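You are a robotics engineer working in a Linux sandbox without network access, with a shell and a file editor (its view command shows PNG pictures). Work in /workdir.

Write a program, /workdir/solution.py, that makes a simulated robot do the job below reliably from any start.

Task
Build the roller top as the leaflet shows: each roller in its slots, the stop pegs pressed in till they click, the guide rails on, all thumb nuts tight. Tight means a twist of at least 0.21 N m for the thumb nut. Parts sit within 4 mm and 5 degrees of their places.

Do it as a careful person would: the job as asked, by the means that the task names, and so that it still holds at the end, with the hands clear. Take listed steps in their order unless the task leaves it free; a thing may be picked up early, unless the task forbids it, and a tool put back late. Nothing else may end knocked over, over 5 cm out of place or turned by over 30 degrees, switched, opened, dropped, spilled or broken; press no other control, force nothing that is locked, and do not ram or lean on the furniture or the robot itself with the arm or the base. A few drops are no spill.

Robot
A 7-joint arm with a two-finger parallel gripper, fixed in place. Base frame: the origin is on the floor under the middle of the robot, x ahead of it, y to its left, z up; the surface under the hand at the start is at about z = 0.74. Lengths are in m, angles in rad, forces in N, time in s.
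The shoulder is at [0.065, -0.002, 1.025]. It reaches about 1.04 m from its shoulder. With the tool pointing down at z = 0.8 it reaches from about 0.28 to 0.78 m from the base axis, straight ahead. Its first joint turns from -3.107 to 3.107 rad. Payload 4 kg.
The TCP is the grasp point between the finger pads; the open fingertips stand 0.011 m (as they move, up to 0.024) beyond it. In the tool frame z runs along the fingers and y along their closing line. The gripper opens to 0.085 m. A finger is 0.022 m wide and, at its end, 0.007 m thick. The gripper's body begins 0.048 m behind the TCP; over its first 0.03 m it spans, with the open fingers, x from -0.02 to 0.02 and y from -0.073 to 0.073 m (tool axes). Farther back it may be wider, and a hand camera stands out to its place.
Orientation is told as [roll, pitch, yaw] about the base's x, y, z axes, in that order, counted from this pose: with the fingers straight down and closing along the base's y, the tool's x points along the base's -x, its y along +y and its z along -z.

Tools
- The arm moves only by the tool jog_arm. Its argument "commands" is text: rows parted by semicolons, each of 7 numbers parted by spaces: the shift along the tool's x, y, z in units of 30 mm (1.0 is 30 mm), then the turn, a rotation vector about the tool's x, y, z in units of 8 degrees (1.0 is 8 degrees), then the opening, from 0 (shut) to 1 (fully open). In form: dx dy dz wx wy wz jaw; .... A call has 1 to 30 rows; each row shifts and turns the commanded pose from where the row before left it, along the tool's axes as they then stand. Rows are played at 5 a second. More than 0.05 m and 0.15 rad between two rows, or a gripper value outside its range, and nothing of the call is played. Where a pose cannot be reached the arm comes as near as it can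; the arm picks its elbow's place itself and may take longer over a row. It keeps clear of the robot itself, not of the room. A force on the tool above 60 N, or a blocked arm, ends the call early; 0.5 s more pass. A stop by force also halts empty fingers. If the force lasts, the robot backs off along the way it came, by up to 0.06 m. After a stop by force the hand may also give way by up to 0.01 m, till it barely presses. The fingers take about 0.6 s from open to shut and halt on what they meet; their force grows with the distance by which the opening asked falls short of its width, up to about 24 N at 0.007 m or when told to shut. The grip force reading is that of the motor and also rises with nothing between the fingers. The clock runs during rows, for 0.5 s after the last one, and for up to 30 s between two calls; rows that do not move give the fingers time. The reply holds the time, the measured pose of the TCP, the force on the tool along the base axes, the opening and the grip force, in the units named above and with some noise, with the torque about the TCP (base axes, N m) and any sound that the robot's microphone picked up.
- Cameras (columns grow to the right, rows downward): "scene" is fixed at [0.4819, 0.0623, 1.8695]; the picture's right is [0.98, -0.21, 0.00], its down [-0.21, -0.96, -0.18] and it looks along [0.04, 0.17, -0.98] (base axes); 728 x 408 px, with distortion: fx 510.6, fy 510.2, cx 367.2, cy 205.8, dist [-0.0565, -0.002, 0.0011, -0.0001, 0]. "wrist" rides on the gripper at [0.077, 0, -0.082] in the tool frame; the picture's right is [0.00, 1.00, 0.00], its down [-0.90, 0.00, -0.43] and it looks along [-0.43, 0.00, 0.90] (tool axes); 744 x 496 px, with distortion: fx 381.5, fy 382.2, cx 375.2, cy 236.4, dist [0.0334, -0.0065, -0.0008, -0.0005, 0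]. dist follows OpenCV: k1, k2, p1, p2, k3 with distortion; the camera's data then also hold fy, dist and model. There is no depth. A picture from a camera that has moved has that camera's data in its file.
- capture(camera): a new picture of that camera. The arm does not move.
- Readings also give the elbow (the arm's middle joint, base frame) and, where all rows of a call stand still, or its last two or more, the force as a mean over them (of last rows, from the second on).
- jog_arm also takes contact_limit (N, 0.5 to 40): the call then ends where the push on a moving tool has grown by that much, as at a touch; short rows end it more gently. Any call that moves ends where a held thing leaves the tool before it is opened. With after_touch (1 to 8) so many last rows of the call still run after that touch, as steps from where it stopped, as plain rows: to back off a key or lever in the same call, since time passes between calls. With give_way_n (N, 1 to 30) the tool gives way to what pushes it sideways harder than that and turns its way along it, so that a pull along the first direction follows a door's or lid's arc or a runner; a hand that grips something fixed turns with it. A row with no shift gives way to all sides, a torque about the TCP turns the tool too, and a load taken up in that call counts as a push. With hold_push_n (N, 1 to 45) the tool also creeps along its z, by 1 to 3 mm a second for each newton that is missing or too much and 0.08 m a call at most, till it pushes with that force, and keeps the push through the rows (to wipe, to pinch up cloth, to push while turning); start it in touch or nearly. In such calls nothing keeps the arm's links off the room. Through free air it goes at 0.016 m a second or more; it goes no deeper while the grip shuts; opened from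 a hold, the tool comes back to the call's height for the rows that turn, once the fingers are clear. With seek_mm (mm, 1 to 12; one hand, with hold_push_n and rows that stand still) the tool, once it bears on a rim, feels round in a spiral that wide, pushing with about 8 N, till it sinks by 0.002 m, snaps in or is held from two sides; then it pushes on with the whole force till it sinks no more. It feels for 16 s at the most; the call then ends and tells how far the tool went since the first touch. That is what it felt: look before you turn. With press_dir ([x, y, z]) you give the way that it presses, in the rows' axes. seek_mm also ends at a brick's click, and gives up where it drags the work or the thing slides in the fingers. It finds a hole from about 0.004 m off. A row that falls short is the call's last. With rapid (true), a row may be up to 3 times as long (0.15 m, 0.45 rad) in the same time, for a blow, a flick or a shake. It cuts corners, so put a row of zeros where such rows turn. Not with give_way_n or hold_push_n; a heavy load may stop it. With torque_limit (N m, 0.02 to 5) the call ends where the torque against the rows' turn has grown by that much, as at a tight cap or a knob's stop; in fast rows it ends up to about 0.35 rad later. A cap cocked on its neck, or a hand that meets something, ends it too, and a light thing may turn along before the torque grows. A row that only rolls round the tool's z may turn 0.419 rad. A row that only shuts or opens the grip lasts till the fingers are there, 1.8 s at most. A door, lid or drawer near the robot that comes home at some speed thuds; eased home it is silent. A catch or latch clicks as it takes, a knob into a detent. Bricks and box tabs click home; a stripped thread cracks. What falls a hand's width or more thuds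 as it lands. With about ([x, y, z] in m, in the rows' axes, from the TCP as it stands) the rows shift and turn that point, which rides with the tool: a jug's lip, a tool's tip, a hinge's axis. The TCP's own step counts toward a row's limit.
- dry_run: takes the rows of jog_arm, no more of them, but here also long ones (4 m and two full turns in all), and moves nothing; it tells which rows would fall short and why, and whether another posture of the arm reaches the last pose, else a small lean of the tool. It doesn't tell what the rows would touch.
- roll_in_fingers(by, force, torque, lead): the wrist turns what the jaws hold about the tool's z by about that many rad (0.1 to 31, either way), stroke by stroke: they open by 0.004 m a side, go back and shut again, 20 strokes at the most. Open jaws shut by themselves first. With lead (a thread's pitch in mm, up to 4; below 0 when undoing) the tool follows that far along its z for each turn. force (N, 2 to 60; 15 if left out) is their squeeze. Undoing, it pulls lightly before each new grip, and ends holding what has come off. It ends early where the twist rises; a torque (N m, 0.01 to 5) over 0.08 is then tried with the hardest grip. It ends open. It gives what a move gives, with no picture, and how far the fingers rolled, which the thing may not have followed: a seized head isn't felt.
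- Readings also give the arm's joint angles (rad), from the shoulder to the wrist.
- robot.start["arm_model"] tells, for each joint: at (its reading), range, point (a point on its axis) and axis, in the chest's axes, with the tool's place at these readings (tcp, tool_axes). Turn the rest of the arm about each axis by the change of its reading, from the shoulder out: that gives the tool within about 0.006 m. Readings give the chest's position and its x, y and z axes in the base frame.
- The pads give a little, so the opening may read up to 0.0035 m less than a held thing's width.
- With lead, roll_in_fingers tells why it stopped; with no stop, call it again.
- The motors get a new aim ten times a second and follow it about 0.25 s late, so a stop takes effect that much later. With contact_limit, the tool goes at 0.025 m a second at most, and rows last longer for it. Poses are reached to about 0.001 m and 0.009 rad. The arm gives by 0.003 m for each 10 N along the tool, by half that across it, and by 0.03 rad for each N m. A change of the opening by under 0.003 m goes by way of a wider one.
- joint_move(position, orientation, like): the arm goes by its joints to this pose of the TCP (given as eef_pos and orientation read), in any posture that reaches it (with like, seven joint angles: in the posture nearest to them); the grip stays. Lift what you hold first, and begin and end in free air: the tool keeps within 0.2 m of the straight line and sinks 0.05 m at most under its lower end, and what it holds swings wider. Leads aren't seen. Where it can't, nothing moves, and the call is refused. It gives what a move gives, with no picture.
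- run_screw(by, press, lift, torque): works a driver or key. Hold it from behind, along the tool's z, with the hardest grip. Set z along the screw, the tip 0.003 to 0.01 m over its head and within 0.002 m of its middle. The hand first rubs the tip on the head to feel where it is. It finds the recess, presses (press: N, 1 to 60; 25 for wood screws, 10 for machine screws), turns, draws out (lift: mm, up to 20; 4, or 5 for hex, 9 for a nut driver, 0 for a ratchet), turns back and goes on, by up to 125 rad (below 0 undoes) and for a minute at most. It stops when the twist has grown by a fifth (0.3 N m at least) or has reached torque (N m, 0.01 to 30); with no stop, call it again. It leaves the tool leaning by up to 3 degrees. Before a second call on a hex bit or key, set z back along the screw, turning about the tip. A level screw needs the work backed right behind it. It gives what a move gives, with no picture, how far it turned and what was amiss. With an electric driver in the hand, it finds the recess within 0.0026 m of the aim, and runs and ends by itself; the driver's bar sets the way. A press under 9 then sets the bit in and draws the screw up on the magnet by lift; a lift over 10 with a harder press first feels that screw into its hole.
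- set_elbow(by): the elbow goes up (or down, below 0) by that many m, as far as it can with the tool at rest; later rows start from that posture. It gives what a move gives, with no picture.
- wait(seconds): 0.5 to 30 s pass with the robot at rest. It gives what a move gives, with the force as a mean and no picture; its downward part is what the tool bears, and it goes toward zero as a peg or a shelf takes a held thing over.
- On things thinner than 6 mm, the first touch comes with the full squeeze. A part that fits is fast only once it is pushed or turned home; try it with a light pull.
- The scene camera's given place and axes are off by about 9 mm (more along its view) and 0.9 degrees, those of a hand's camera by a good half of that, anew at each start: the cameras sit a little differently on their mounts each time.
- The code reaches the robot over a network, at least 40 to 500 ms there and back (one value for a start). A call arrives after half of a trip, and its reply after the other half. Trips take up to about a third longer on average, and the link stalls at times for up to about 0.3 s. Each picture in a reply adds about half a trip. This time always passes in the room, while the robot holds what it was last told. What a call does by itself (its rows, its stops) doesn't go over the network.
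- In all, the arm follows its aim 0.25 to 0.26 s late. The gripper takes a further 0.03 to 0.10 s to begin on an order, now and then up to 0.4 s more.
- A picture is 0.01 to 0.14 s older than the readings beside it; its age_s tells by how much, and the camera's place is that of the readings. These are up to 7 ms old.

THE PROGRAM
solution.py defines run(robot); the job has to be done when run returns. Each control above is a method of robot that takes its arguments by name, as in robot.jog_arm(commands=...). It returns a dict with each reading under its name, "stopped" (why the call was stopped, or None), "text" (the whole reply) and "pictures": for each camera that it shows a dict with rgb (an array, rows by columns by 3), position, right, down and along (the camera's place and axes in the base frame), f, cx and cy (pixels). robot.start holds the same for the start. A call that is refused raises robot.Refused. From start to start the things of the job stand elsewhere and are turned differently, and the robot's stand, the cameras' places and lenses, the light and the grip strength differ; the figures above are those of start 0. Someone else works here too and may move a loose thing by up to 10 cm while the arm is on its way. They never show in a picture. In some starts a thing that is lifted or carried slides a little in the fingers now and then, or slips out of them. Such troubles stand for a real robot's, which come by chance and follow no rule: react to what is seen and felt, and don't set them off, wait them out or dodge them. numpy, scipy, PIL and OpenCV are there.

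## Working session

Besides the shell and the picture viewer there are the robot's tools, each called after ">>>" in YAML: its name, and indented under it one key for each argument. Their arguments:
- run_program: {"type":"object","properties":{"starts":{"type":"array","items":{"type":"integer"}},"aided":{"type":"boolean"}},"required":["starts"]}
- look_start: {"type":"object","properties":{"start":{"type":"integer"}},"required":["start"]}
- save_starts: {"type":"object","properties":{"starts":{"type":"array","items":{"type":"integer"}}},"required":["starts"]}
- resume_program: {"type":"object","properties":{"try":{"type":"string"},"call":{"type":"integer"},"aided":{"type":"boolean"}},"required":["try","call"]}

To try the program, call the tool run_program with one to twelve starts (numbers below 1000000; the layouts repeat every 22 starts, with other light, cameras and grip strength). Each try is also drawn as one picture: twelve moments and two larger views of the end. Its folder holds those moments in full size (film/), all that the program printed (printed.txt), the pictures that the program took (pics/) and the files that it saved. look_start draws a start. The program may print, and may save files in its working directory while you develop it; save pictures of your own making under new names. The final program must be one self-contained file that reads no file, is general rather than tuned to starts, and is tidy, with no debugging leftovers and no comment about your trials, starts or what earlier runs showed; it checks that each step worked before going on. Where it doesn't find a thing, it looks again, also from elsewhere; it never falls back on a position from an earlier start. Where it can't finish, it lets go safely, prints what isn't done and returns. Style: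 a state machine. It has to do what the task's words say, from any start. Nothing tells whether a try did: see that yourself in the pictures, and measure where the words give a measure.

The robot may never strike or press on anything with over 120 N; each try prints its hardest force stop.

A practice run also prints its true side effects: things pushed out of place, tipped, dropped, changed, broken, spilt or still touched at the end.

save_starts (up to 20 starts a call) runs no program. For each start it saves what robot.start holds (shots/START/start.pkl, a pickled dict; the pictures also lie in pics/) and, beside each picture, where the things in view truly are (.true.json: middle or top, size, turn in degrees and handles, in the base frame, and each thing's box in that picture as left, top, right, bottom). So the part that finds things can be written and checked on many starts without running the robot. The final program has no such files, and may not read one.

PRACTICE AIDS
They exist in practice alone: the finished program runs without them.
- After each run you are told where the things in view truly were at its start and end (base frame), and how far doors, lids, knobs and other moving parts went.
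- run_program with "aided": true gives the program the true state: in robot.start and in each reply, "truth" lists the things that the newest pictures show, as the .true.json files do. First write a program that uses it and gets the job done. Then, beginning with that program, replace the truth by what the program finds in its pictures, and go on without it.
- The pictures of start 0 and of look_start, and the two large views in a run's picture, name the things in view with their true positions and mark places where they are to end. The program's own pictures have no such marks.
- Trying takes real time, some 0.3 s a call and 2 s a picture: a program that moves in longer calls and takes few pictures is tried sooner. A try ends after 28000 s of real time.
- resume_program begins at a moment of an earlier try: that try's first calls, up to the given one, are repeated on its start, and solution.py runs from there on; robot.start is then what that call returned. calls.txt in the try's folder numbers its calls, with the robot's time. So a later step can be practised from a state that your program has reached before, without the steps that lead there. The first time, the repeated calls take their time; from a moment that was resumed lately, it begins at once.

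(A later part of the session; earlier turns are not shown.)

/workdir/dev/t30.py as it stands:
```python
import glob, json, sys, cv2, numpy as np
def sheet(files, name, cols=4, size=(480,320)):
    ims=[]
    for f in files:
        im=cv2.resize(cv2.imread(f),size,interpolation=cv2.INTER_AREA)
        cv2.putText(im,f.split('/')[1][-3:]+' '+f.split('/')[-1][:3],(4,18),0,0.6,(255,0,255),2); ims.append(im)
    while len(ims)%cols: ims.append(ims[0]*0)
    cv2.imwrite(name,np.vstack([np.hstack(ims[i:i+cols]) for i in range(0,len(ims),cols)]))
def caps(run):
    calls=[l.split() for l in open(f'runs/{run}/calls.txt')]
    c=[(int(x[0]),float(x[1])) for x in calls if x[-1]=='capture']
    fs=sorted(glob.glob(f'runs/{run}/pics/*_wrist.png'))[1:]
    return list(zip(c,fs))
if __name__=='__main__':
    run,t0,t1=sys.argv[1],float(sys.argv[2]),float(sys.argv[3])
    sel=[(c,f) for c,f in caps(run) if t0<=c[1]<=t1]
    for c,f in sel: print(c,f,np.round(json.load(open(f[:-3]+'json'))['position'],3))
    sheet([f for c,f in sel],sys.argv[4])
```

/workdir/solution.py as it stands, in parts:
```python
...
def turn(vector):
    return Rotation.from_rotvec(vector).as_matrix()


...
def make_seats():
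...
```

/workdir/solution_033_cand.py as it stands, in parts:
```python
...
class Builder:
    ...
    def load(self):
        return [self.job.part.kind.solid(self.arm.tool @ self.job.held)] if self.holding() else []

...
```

View /tmp/s414.png

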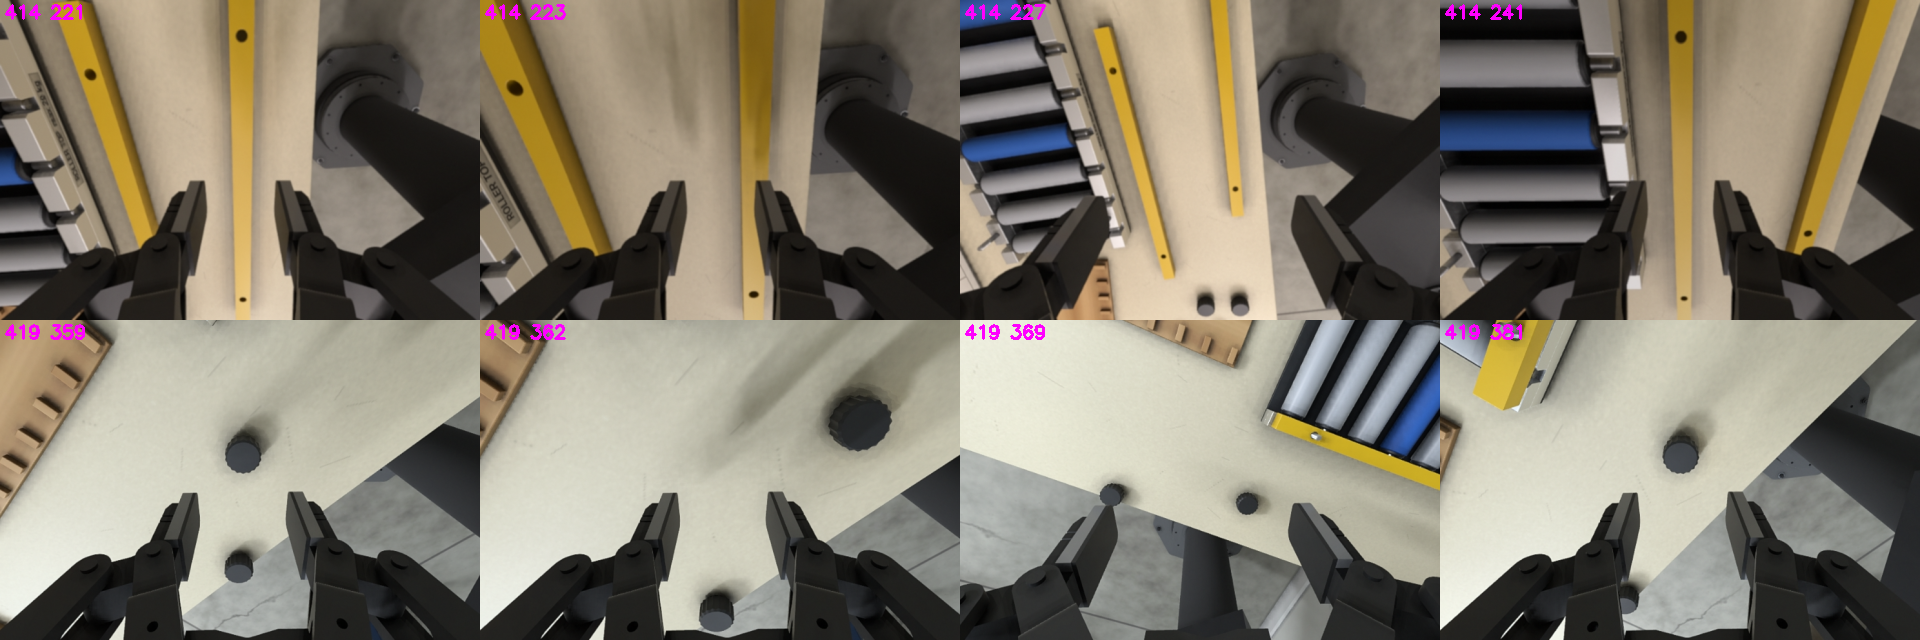

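View /tmp/leaf_a.png

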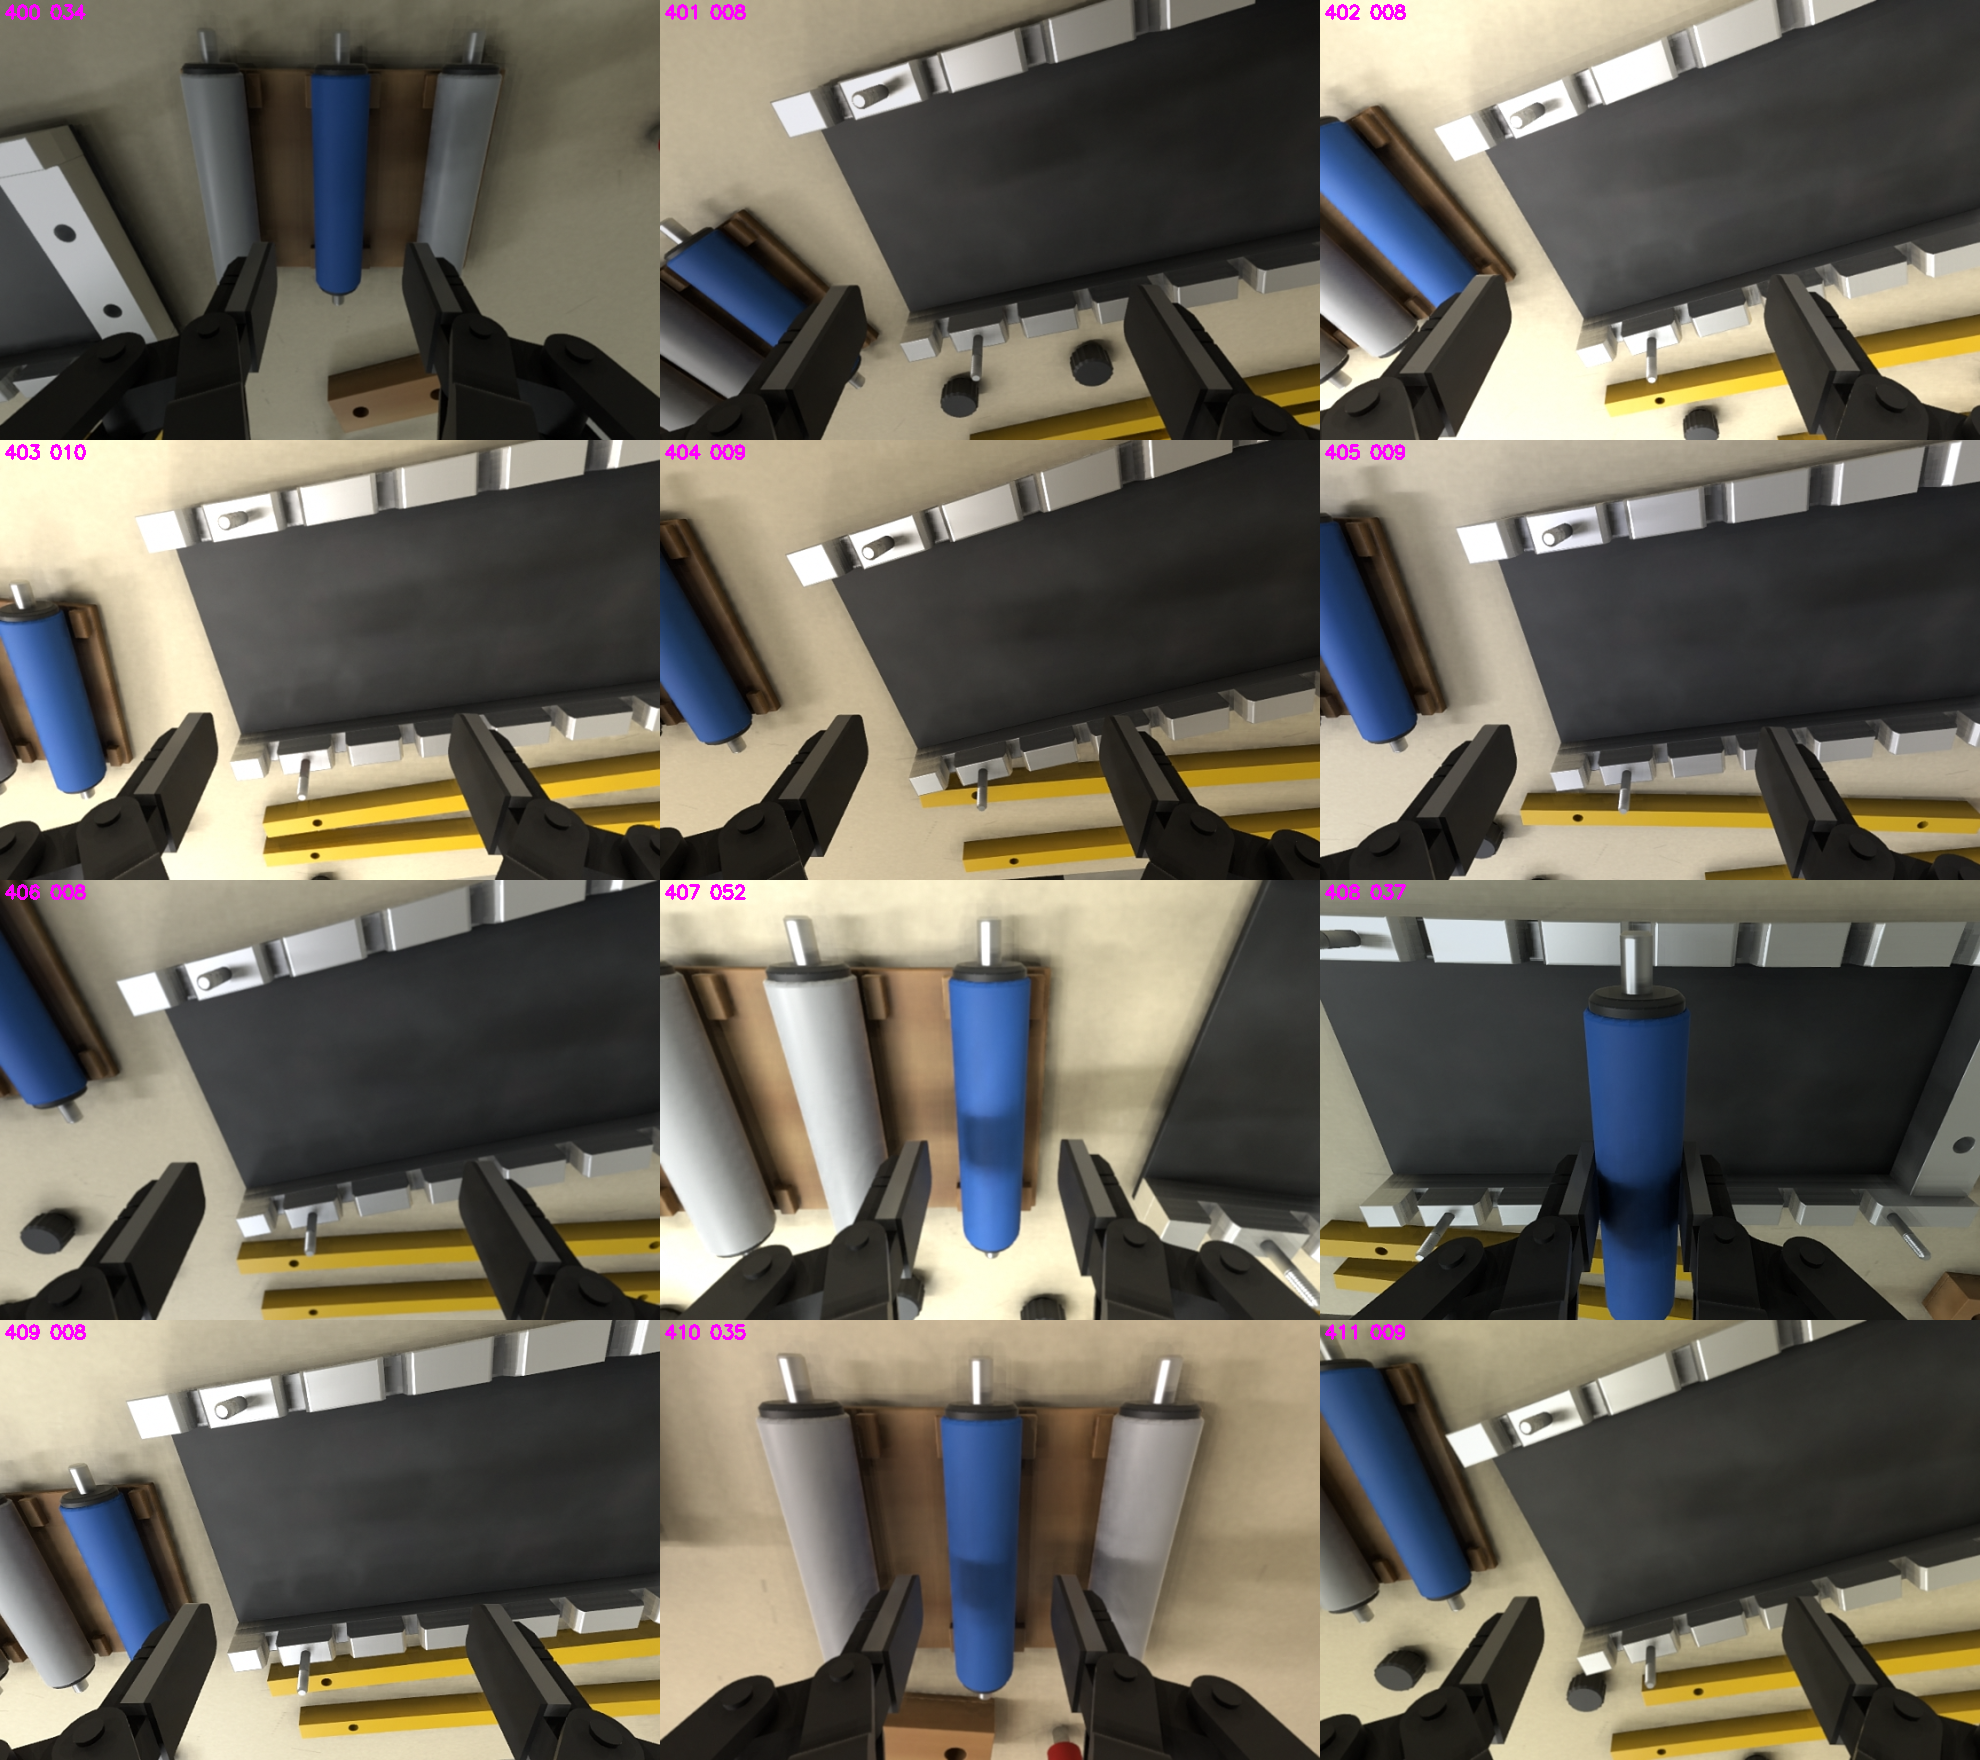

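```bash
cd /workdir && ls *.png dev/*.png /tmp/*leaf* 2>/dev/null | head -30; python3 - <<'EOF'
import sys; sys.path.insert(0,'/workdir/dev')
from t30 import *
print(cv2.imread('runs/034_start409/film/00_0s.png').shape)
for c,f in caps('034_start409')[:12]:
    j=json.load(open(f[:-3]+'json')); print(c,f[-13:],np.round(j['position'],2),np.round(j['along'],2))
sheet([f for c,f in caps('034_start409')[:9]]+['runs/034_start409/pics/000_scene.png','runs/034_start409/film/00_0s.png'],'/tmp/o409.png',cols=3,size=(660,440))
EOF
```

```text
/tmp/leaf_a.png
/tmp/leaf_b.png
(400, 640, 3)
(2, 6.6) 003_wrist.png [0.54 0.36 1.22] [-0.05 -0.04 -1.  ]
(4, 11.2) 005_wrist.png [0.69 0.31 0.94] [-0.21  0.12 -0.97]
(6, 15.6) 008_wrist.png [0.57 0.52 0.93] [-0.34 -0.27 -0.9 ]
(8, 20.9) 011_wrist.png [0.63 0.37 0.94] [ 0.07 -0.23 -0.97]
(10, 24.5) 013_wrist.png [0.5  0.46 0.95] [-0.01  0.05 -1.  ]
(13, 32.8) 018_wrist.png [0.18 0.59 1.22] [-0.01 -0.06 -1.  ]
(15, 37.5) 020_wrist.png [0.55 0.39 1.21] [ 0.12  0.09 -0.99]
(17, 40.0) 023_wrist.png [0.53 0.37 1.22] [-0.07 -0.06 -1.  ]
(19, 44.5) 025_wrist.png [ 0.66 -0.02  1.22] [-0.06  0.01 -1.  ]
(21, 51.4) 028_wrist.png [ 0.59 -0.25  1.19] [-0.3   0.14 -0.94]
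(23, 56.8) 031_wrist.png [0.65 0.19 1.21] [ 0.2   0.06 -0.98]
(25, 60.5) 033_wrist.png [0.59 0.2  1.18] [-0.36 -0.14 -0.92]
```

View /tmp/o409.png

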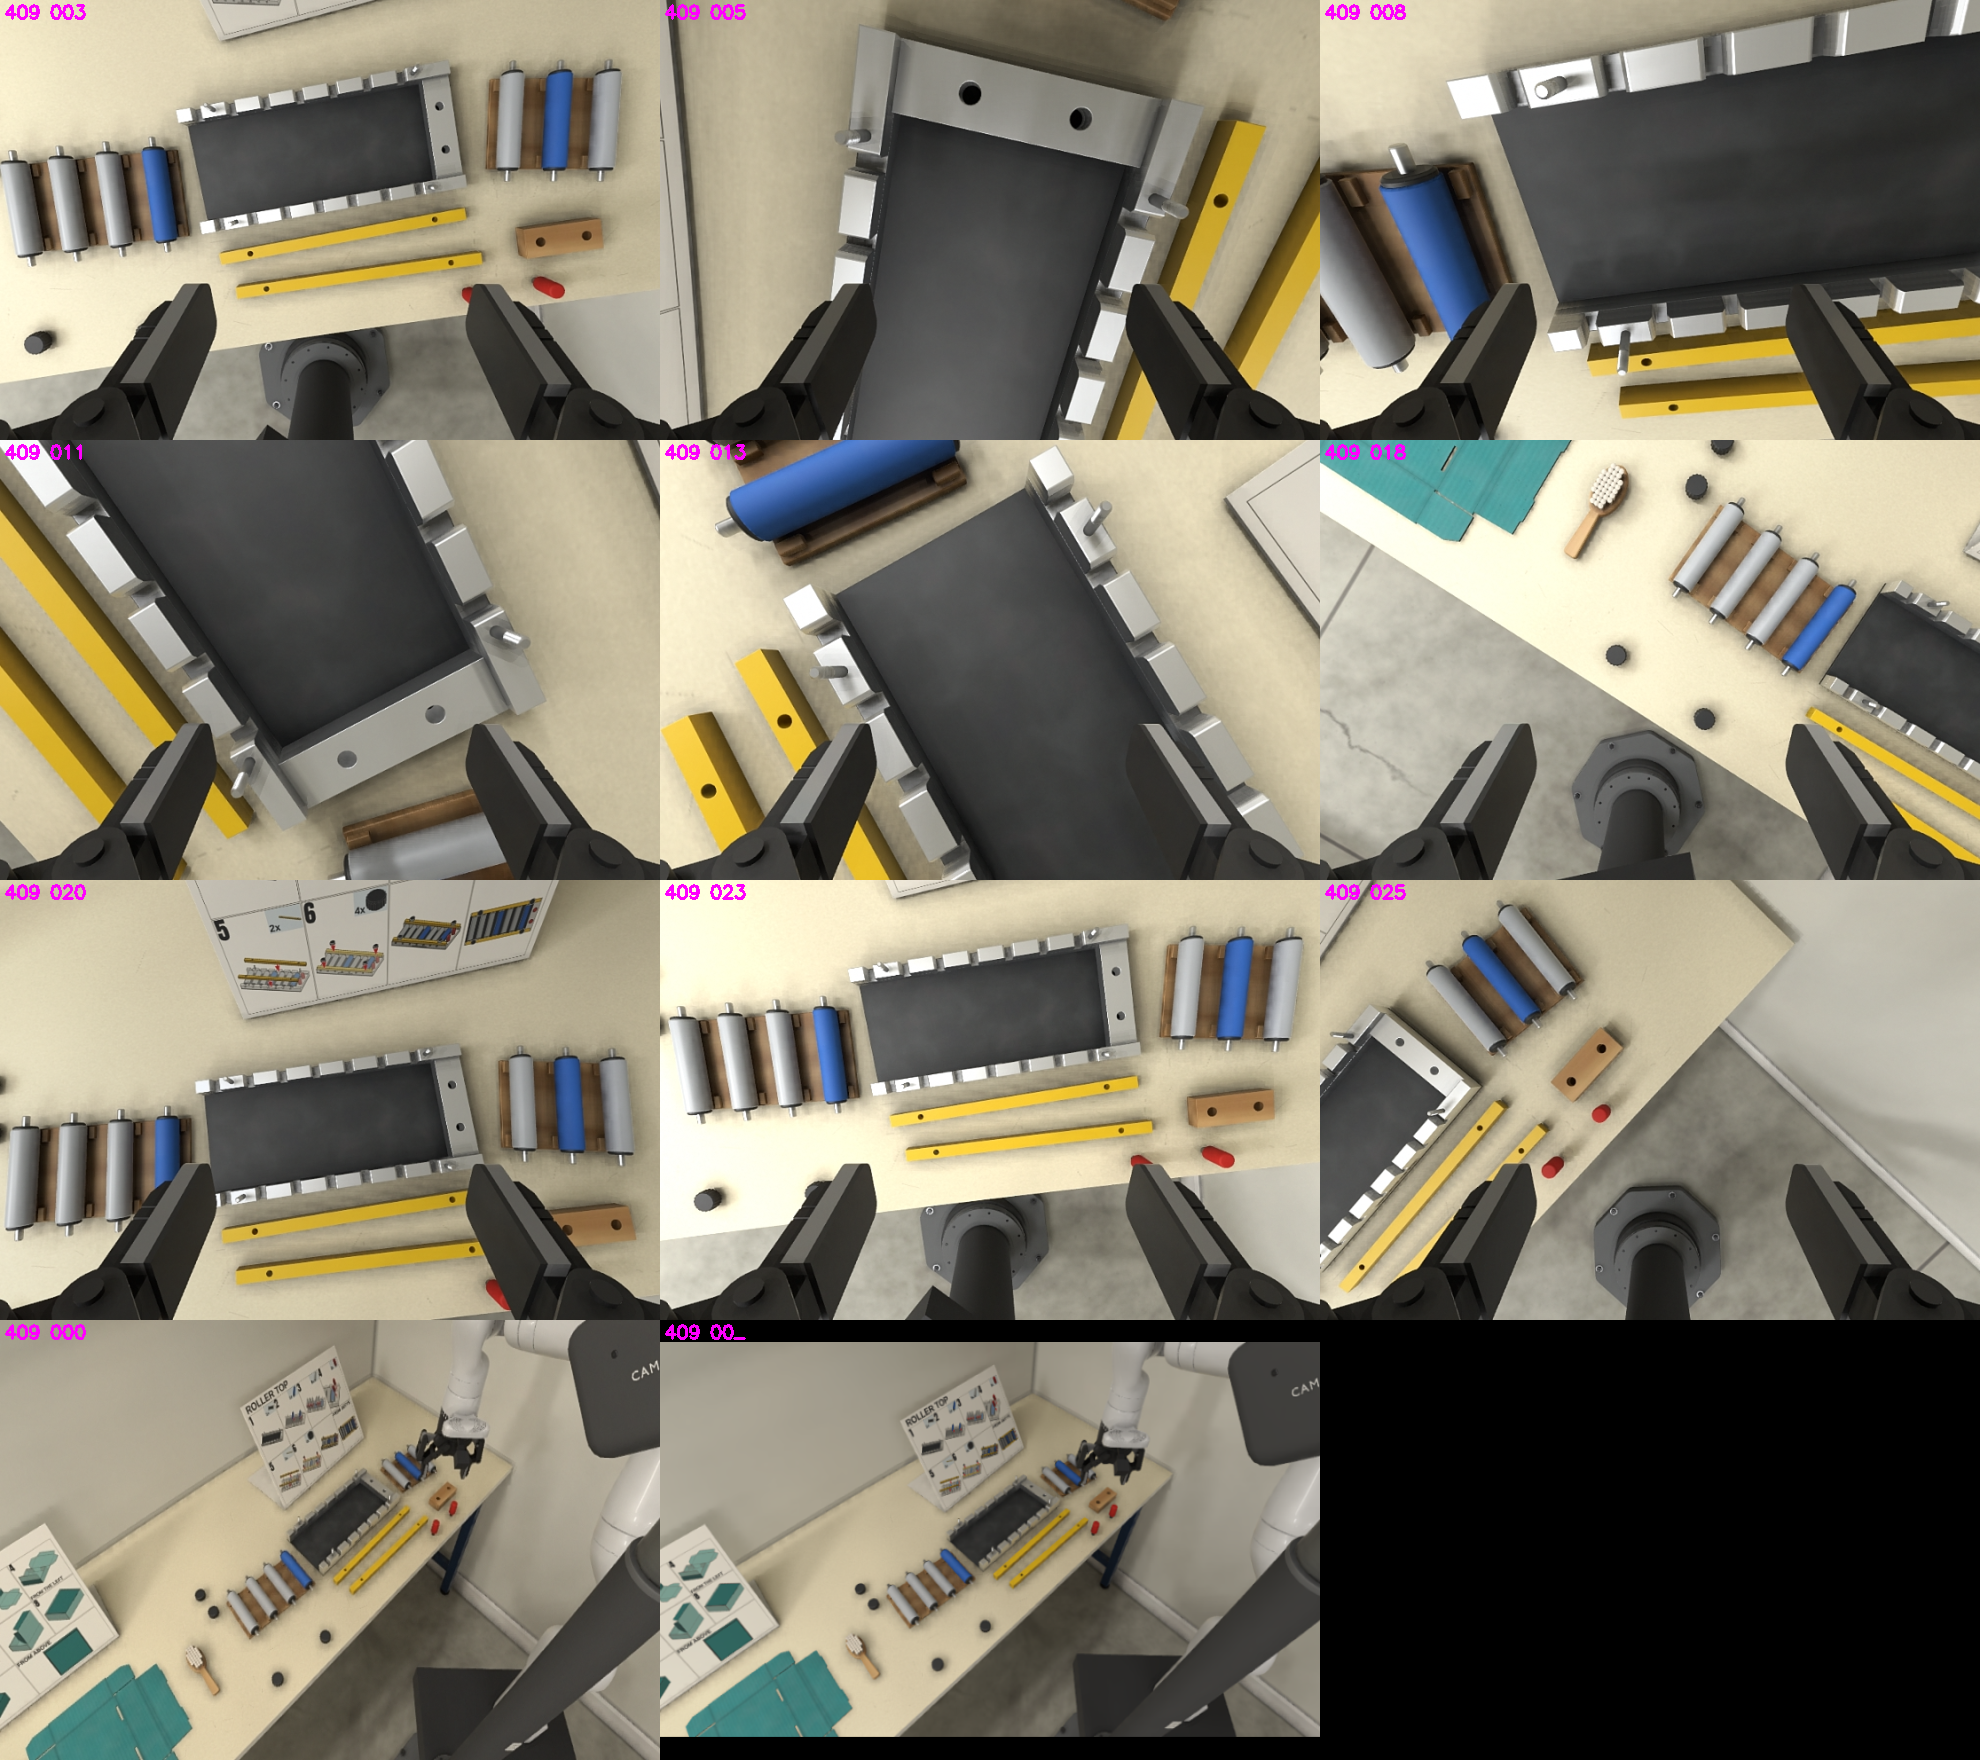

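```bash
cd /workdir && python3 - <<'EOF'
import sys; sys.path.insert(0,'/workdir/dev')
from t30 import *
ims=[]
for d in sorted(glob.glob('runs/034_*')+glob.glob('runs/035_*')):
    run=d.split('/')[1]; best=None
    for c,f in caps(run)[:10]:
        j=json.load(open(f[:-3]+'json')); p=np.array(j['position']); a=np.array(j['along'])
        s=a[:2]@p[:2]/np.linalg.norm(p[:2])
        if p[2]>1.1 and s<0.18 and (best is None or s>best[0]): best=(s,f)
    im=cv2.imread(best[1]); top=im[:170].astype(float)
    b,g,r=top[...,0]+1,top[...,1]+1,top[...,2]+1
    y=((r/b>2)&(g/b>1.6)&(r/g<1.45)).astype(np.uint8)
    y=cv2.dilate(y,np.ones((3,3)))
    ys,xs=np.nonzero(y)
    if len(xs): cx=int(np.percentile(xs,97))-55; cy=int(np.median(ys[xs>cx]))
    else: cx,cy=500,60
    x0=np.clip(cx-110,0,744-200); y0=np.clip(cy-55,0,400)
    crop=cv2.resize(im[y0:y0+110,x0:x0+200],None,fx=2.4,fy=2.4,interpolation=cv2.INTER_CUBIC)
    cv2.putText(crop,run[-3:],(4,18),0,0.6,(255,0,255),2); ims.append(crop)
while len(ims)%4: ims.append(ims[0]*0)
cv2.imwrite('/tmp/leaf_c.png',np.vstack([np.hstack(ims[i:i+4]) for i in range(0,len(ims),4)]))
EOF
```

```text
(no output)
```

View /tmp/leaf_c.png

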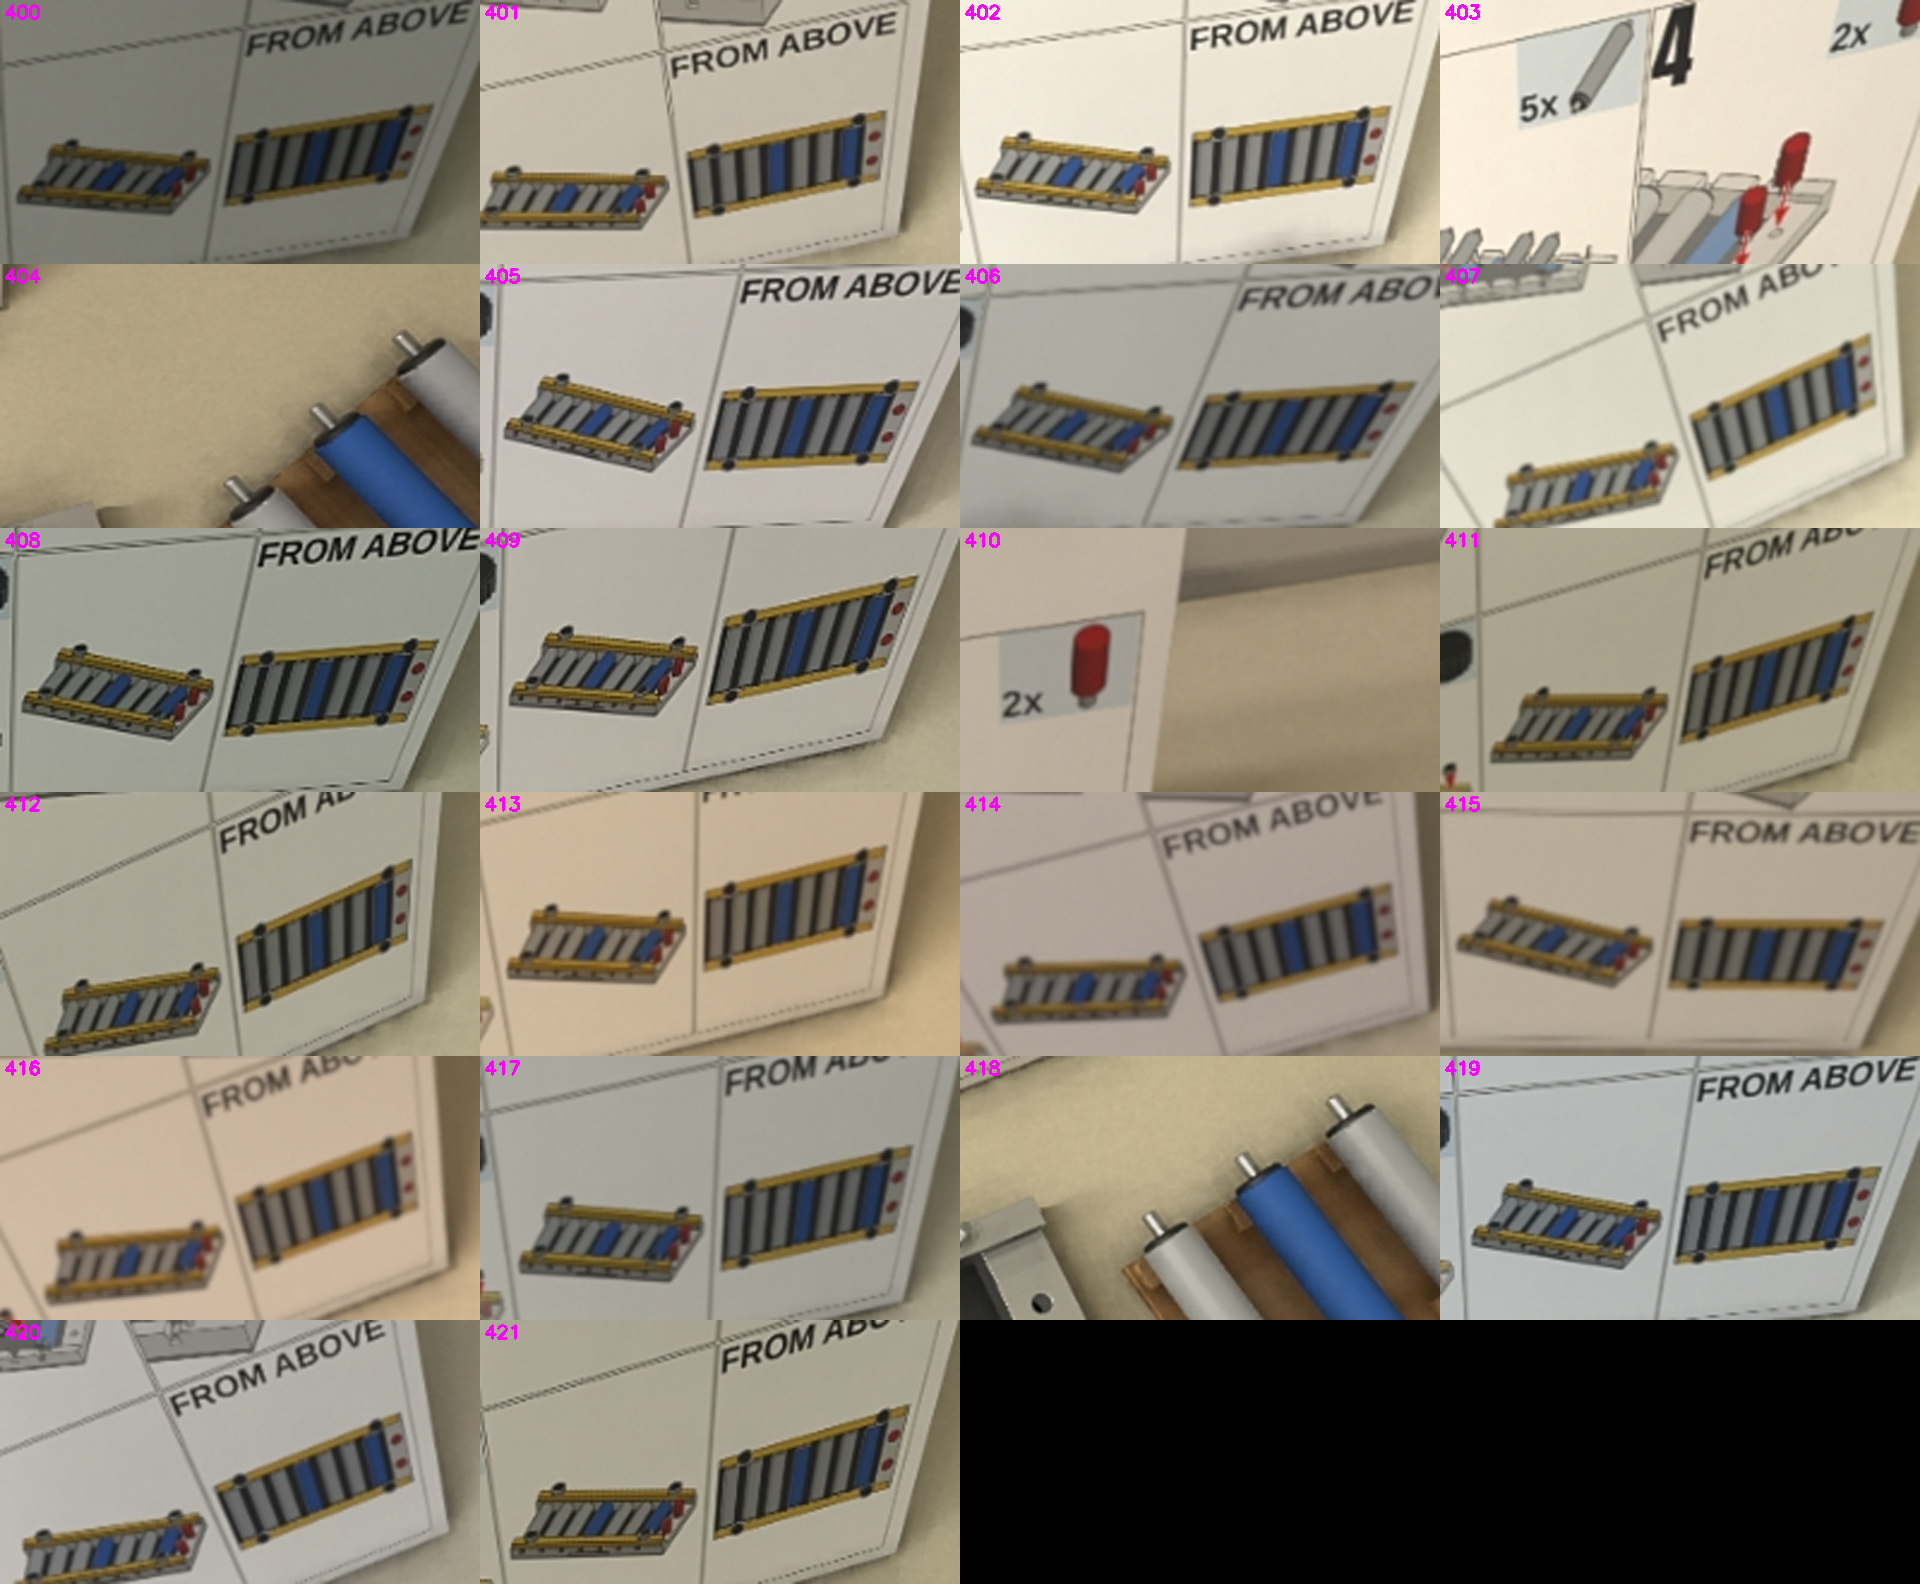

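```bash
cd /workdir && python3 - <<'EOF'
import sys; sys.path.insert(0,'/workdir/dev'); sys.path.insert(0,'/workdir')
from t30 import *
fs=[]
for run in ('034_start403','034_start404','034_start410','035_start418'):
    best=None
    for c,f in caps(run)[:10]:
        j=json.load(open(f[:-3]+'json')); p=np.array(j['position']); a=np.array(j['along'])
        s=a[:2]@p[:2]/np.linalg.norm(p[:2])
        if p[2]>1.1 and s<0.18 and (best is None or s>best[0]): best=(s,f)
    fs.append(cv2.resize(cv2.imread(best[1])[:220,200:700],None,fx=1.9,fy=1.9,interpolation=cv2.INTER_CUBIC))
cv2.imwrite('/tmp/leaf_d.png',np.vstack([np.hstack(fs[:2]),np.hstack(fs[2:])]))
import solution as S
# frame; P P P B P P B ; rails ; nuts ; pegs  (mm, degrees)
D={411:"562 384 -34;437 469 -34;509 419 -34;620 345 -34;657 321 -34;473 444 -34;583 370 -34;547 395 -34;522 324 -34;602 445 -34;627 253;496 516;415 396;708 373;677 273;708 319",
412:"611 273 -52;518 390 -51;627 253 -52;654 217 -52;682 183 -51;546 357 -52;572 321 -52;600 287 -52;668 317 -52;555 227 -52;634 127;588 418;747 217;475 328;731 166;687 131",
413:"584 303 -43;474 405 -43;538 344 -42;505 374 -43;667 224 -43;636 256 -43;602 284 -43;571 315 -43;535 250 137;634 356 -43;441 337;727 268;539 443;628 162;680 174;718 215",
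414:"591 268 -45;484 373 -45;547 312 -45;641 218 -45;673 187 -45;516 343 -45;609 250 -45;578 281 -45;540 217 135;643 319 -45;733 229;551 410;449 307;631 126;723 176;684 137",
415:"502 400 132;455 452 -48;571 320 -48;542 353 -48;426 485 -48;602 287 -48;484 419 -48;513 385 -48;555 448 -49;447 352 132;471 543;641 352;533 256;363 447;418 536;376 499",
416:"548 351 -50;451 467 -50;507 399 -50;592 298 -50;620 263 -50;479 433 -50;564 331 -50;536 365 -50;491 306 -50;603 398 -50;410 404;574 207;522 496;685 299;670 248;627 212",
417:"585 336 -43;476 440 -43;603 318 -43;508 409 -43;668 257 -43;637 289 -43;539 378 -43;572 349 -43;634 389 -43;535 284 -43;442 371;727 301;628 195;541 476;681 207;719 248",
418:"637 320 -38;519 412 -38;588 357 -38;554 386 -38;726 249 -38;693 277 -38;657 303 -38;624 331 -38;593 262 -38;682 377 -38;581 456;693 184;492 341;783 298;779 244;744 200",
419:"461 -448 -132;563 -336 -132;503 -401 -133;444 -466 -132;384 -531 -132;413 -499 -133;533 -369 -132;474 -434 -132;515 -497 -132;408 -399 -132;321 -493;428 -591;494 -304;601 -402;334 -545;375 -583",
420:"567 220 -47;464 330 -46;525 266 -46;494 297 -47;645 138 -47;614 169 -47;584 201 -47;554 232 -47;620 270 -47;514 170 -47;532 363;708 177;427 263;603 77;696 125;655 86",
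421:"547 298 -46;442 405 -46;565 279 -46;473 374 -46;626 216 -46;596 248 -46;503 342 -46;533 310 -46;495 247 -46;598 348 134;584 155;688 257;405 339;509 440;637 165;677 204"}
K=[S.PLAIN]*3+[S.BRAKE]+[S.PLAIN]*2+[S.BRAKE]+[S.RAIL]*2+[S.NUT]*4+[S.PEG]*2
seats=S.make_seats()
for n,t in D.items():
    rows=[list(map(float,r.split())) for r in t.split(';')]; f=rows[0]; R=S.turn(S.Z*np.radians(f[2]))[:2,:2]
    used=set(); w=a=0
    for k,r in zip(K,rows[1:]):
        l=R.T@(np.array(r[:2])-f[:2]); d,s=min(((np.linalg.norm(l-s.local[:2,3]*1e3),s.name) for s in seats if s.kind is k))
        used.add(s); w=max(w,d)
        if len(r)>2: a=max(a,abs((r[2]-f[2]+90)%180-90))
    print(n,'seats',len(used),'worst mm %.1f'%w,'worst deg',a)
EOF
cmp solution.py runs/035_start421/solution.py && echo "solution.py is the tested file"; cp solution.py solution_035_final.py; grep -n -i "trial\|start [0-9]\|debug\|truth\|pickle\|TODO\|open(" solution.py | head; grep -n "print(" solution.py
```

```text
411 seats 15 worst mm 1.6 worst deg 0
412 seats 15 worst mm 1.8 worst deg 1.0
413 seats 15 worst mm 2.0 worst deg 1.0
414 seats 15 worst mm 1.4 worst deg 0
415 seats 15 worst mm 2.3 worst deg 1.0
416 seats 15 worst mm 2.2 worst deg 0
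417 seats 15 worst mm 1.8 worst deg 0
418 seats 15 worst mm 1.2 worst deg 0
419 seats 15 worst mm 1.9 worst deg 1.0
420 seats 15 worst mm 1.7 worst deg 1.0
421 seats 15 worst mm 1.8 worst deg 0
solution.py is the tested file
1457:            print(f"{state.name}: {trouble}")
1530:        print("The roller frame is not where it was.")
1954:            print(f"FINISH: {trouble}")
1956:        print("Not done: " + ", ".join(undone) if undone else "The roller top is built.")
```

View /tmp/leaf_d.png

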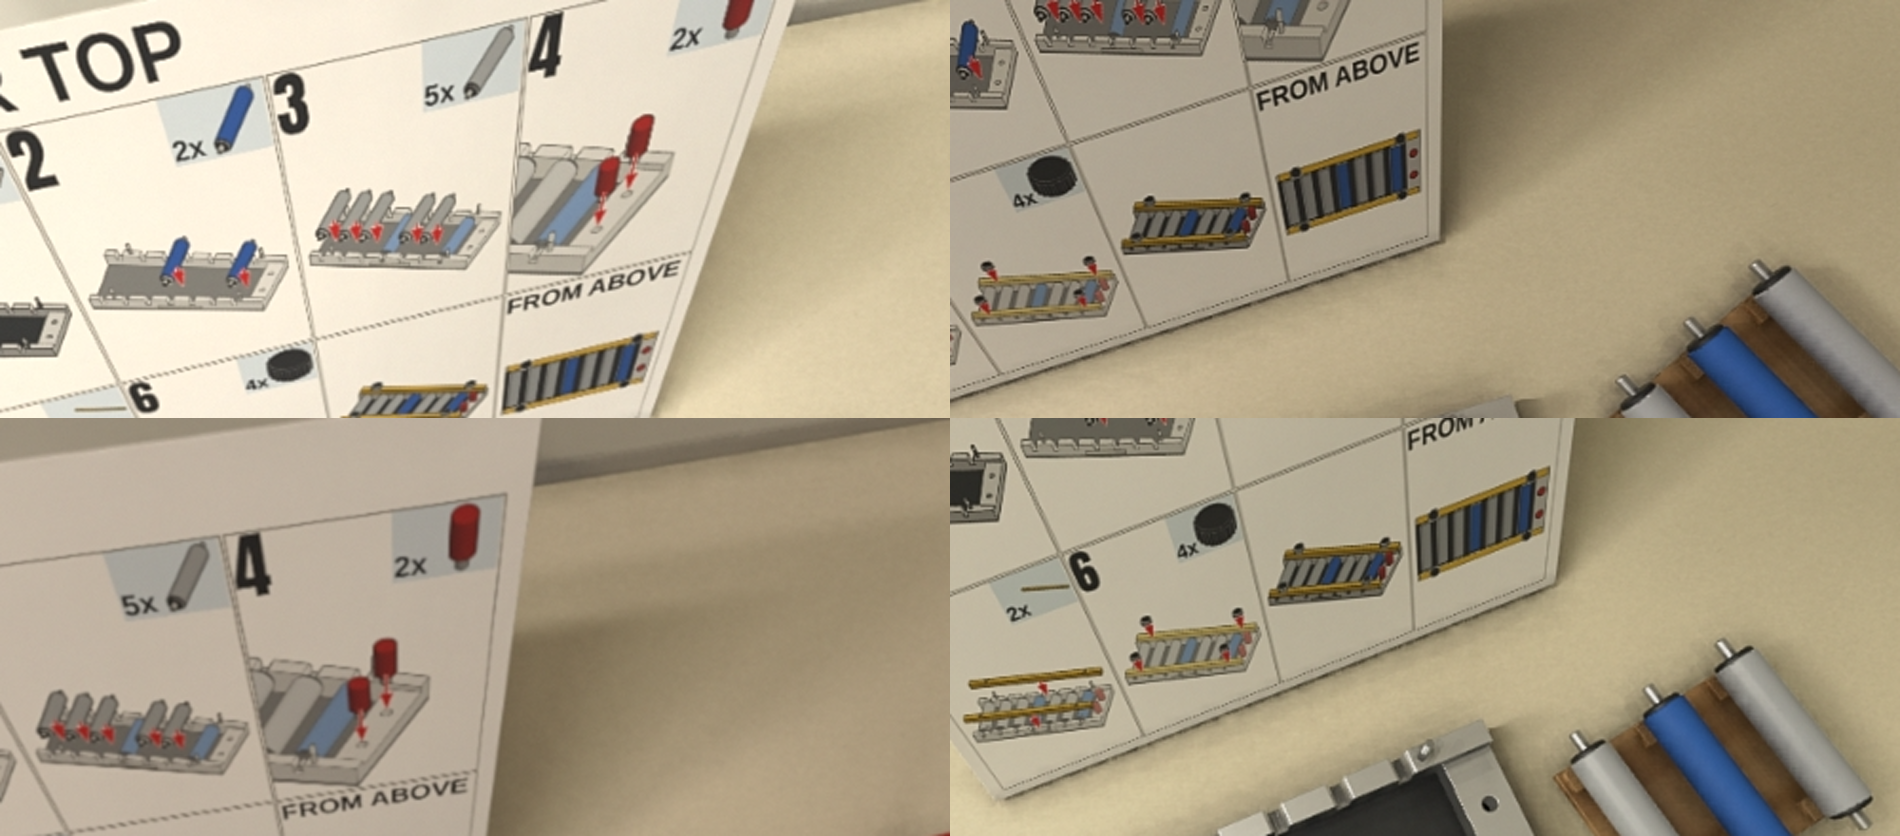

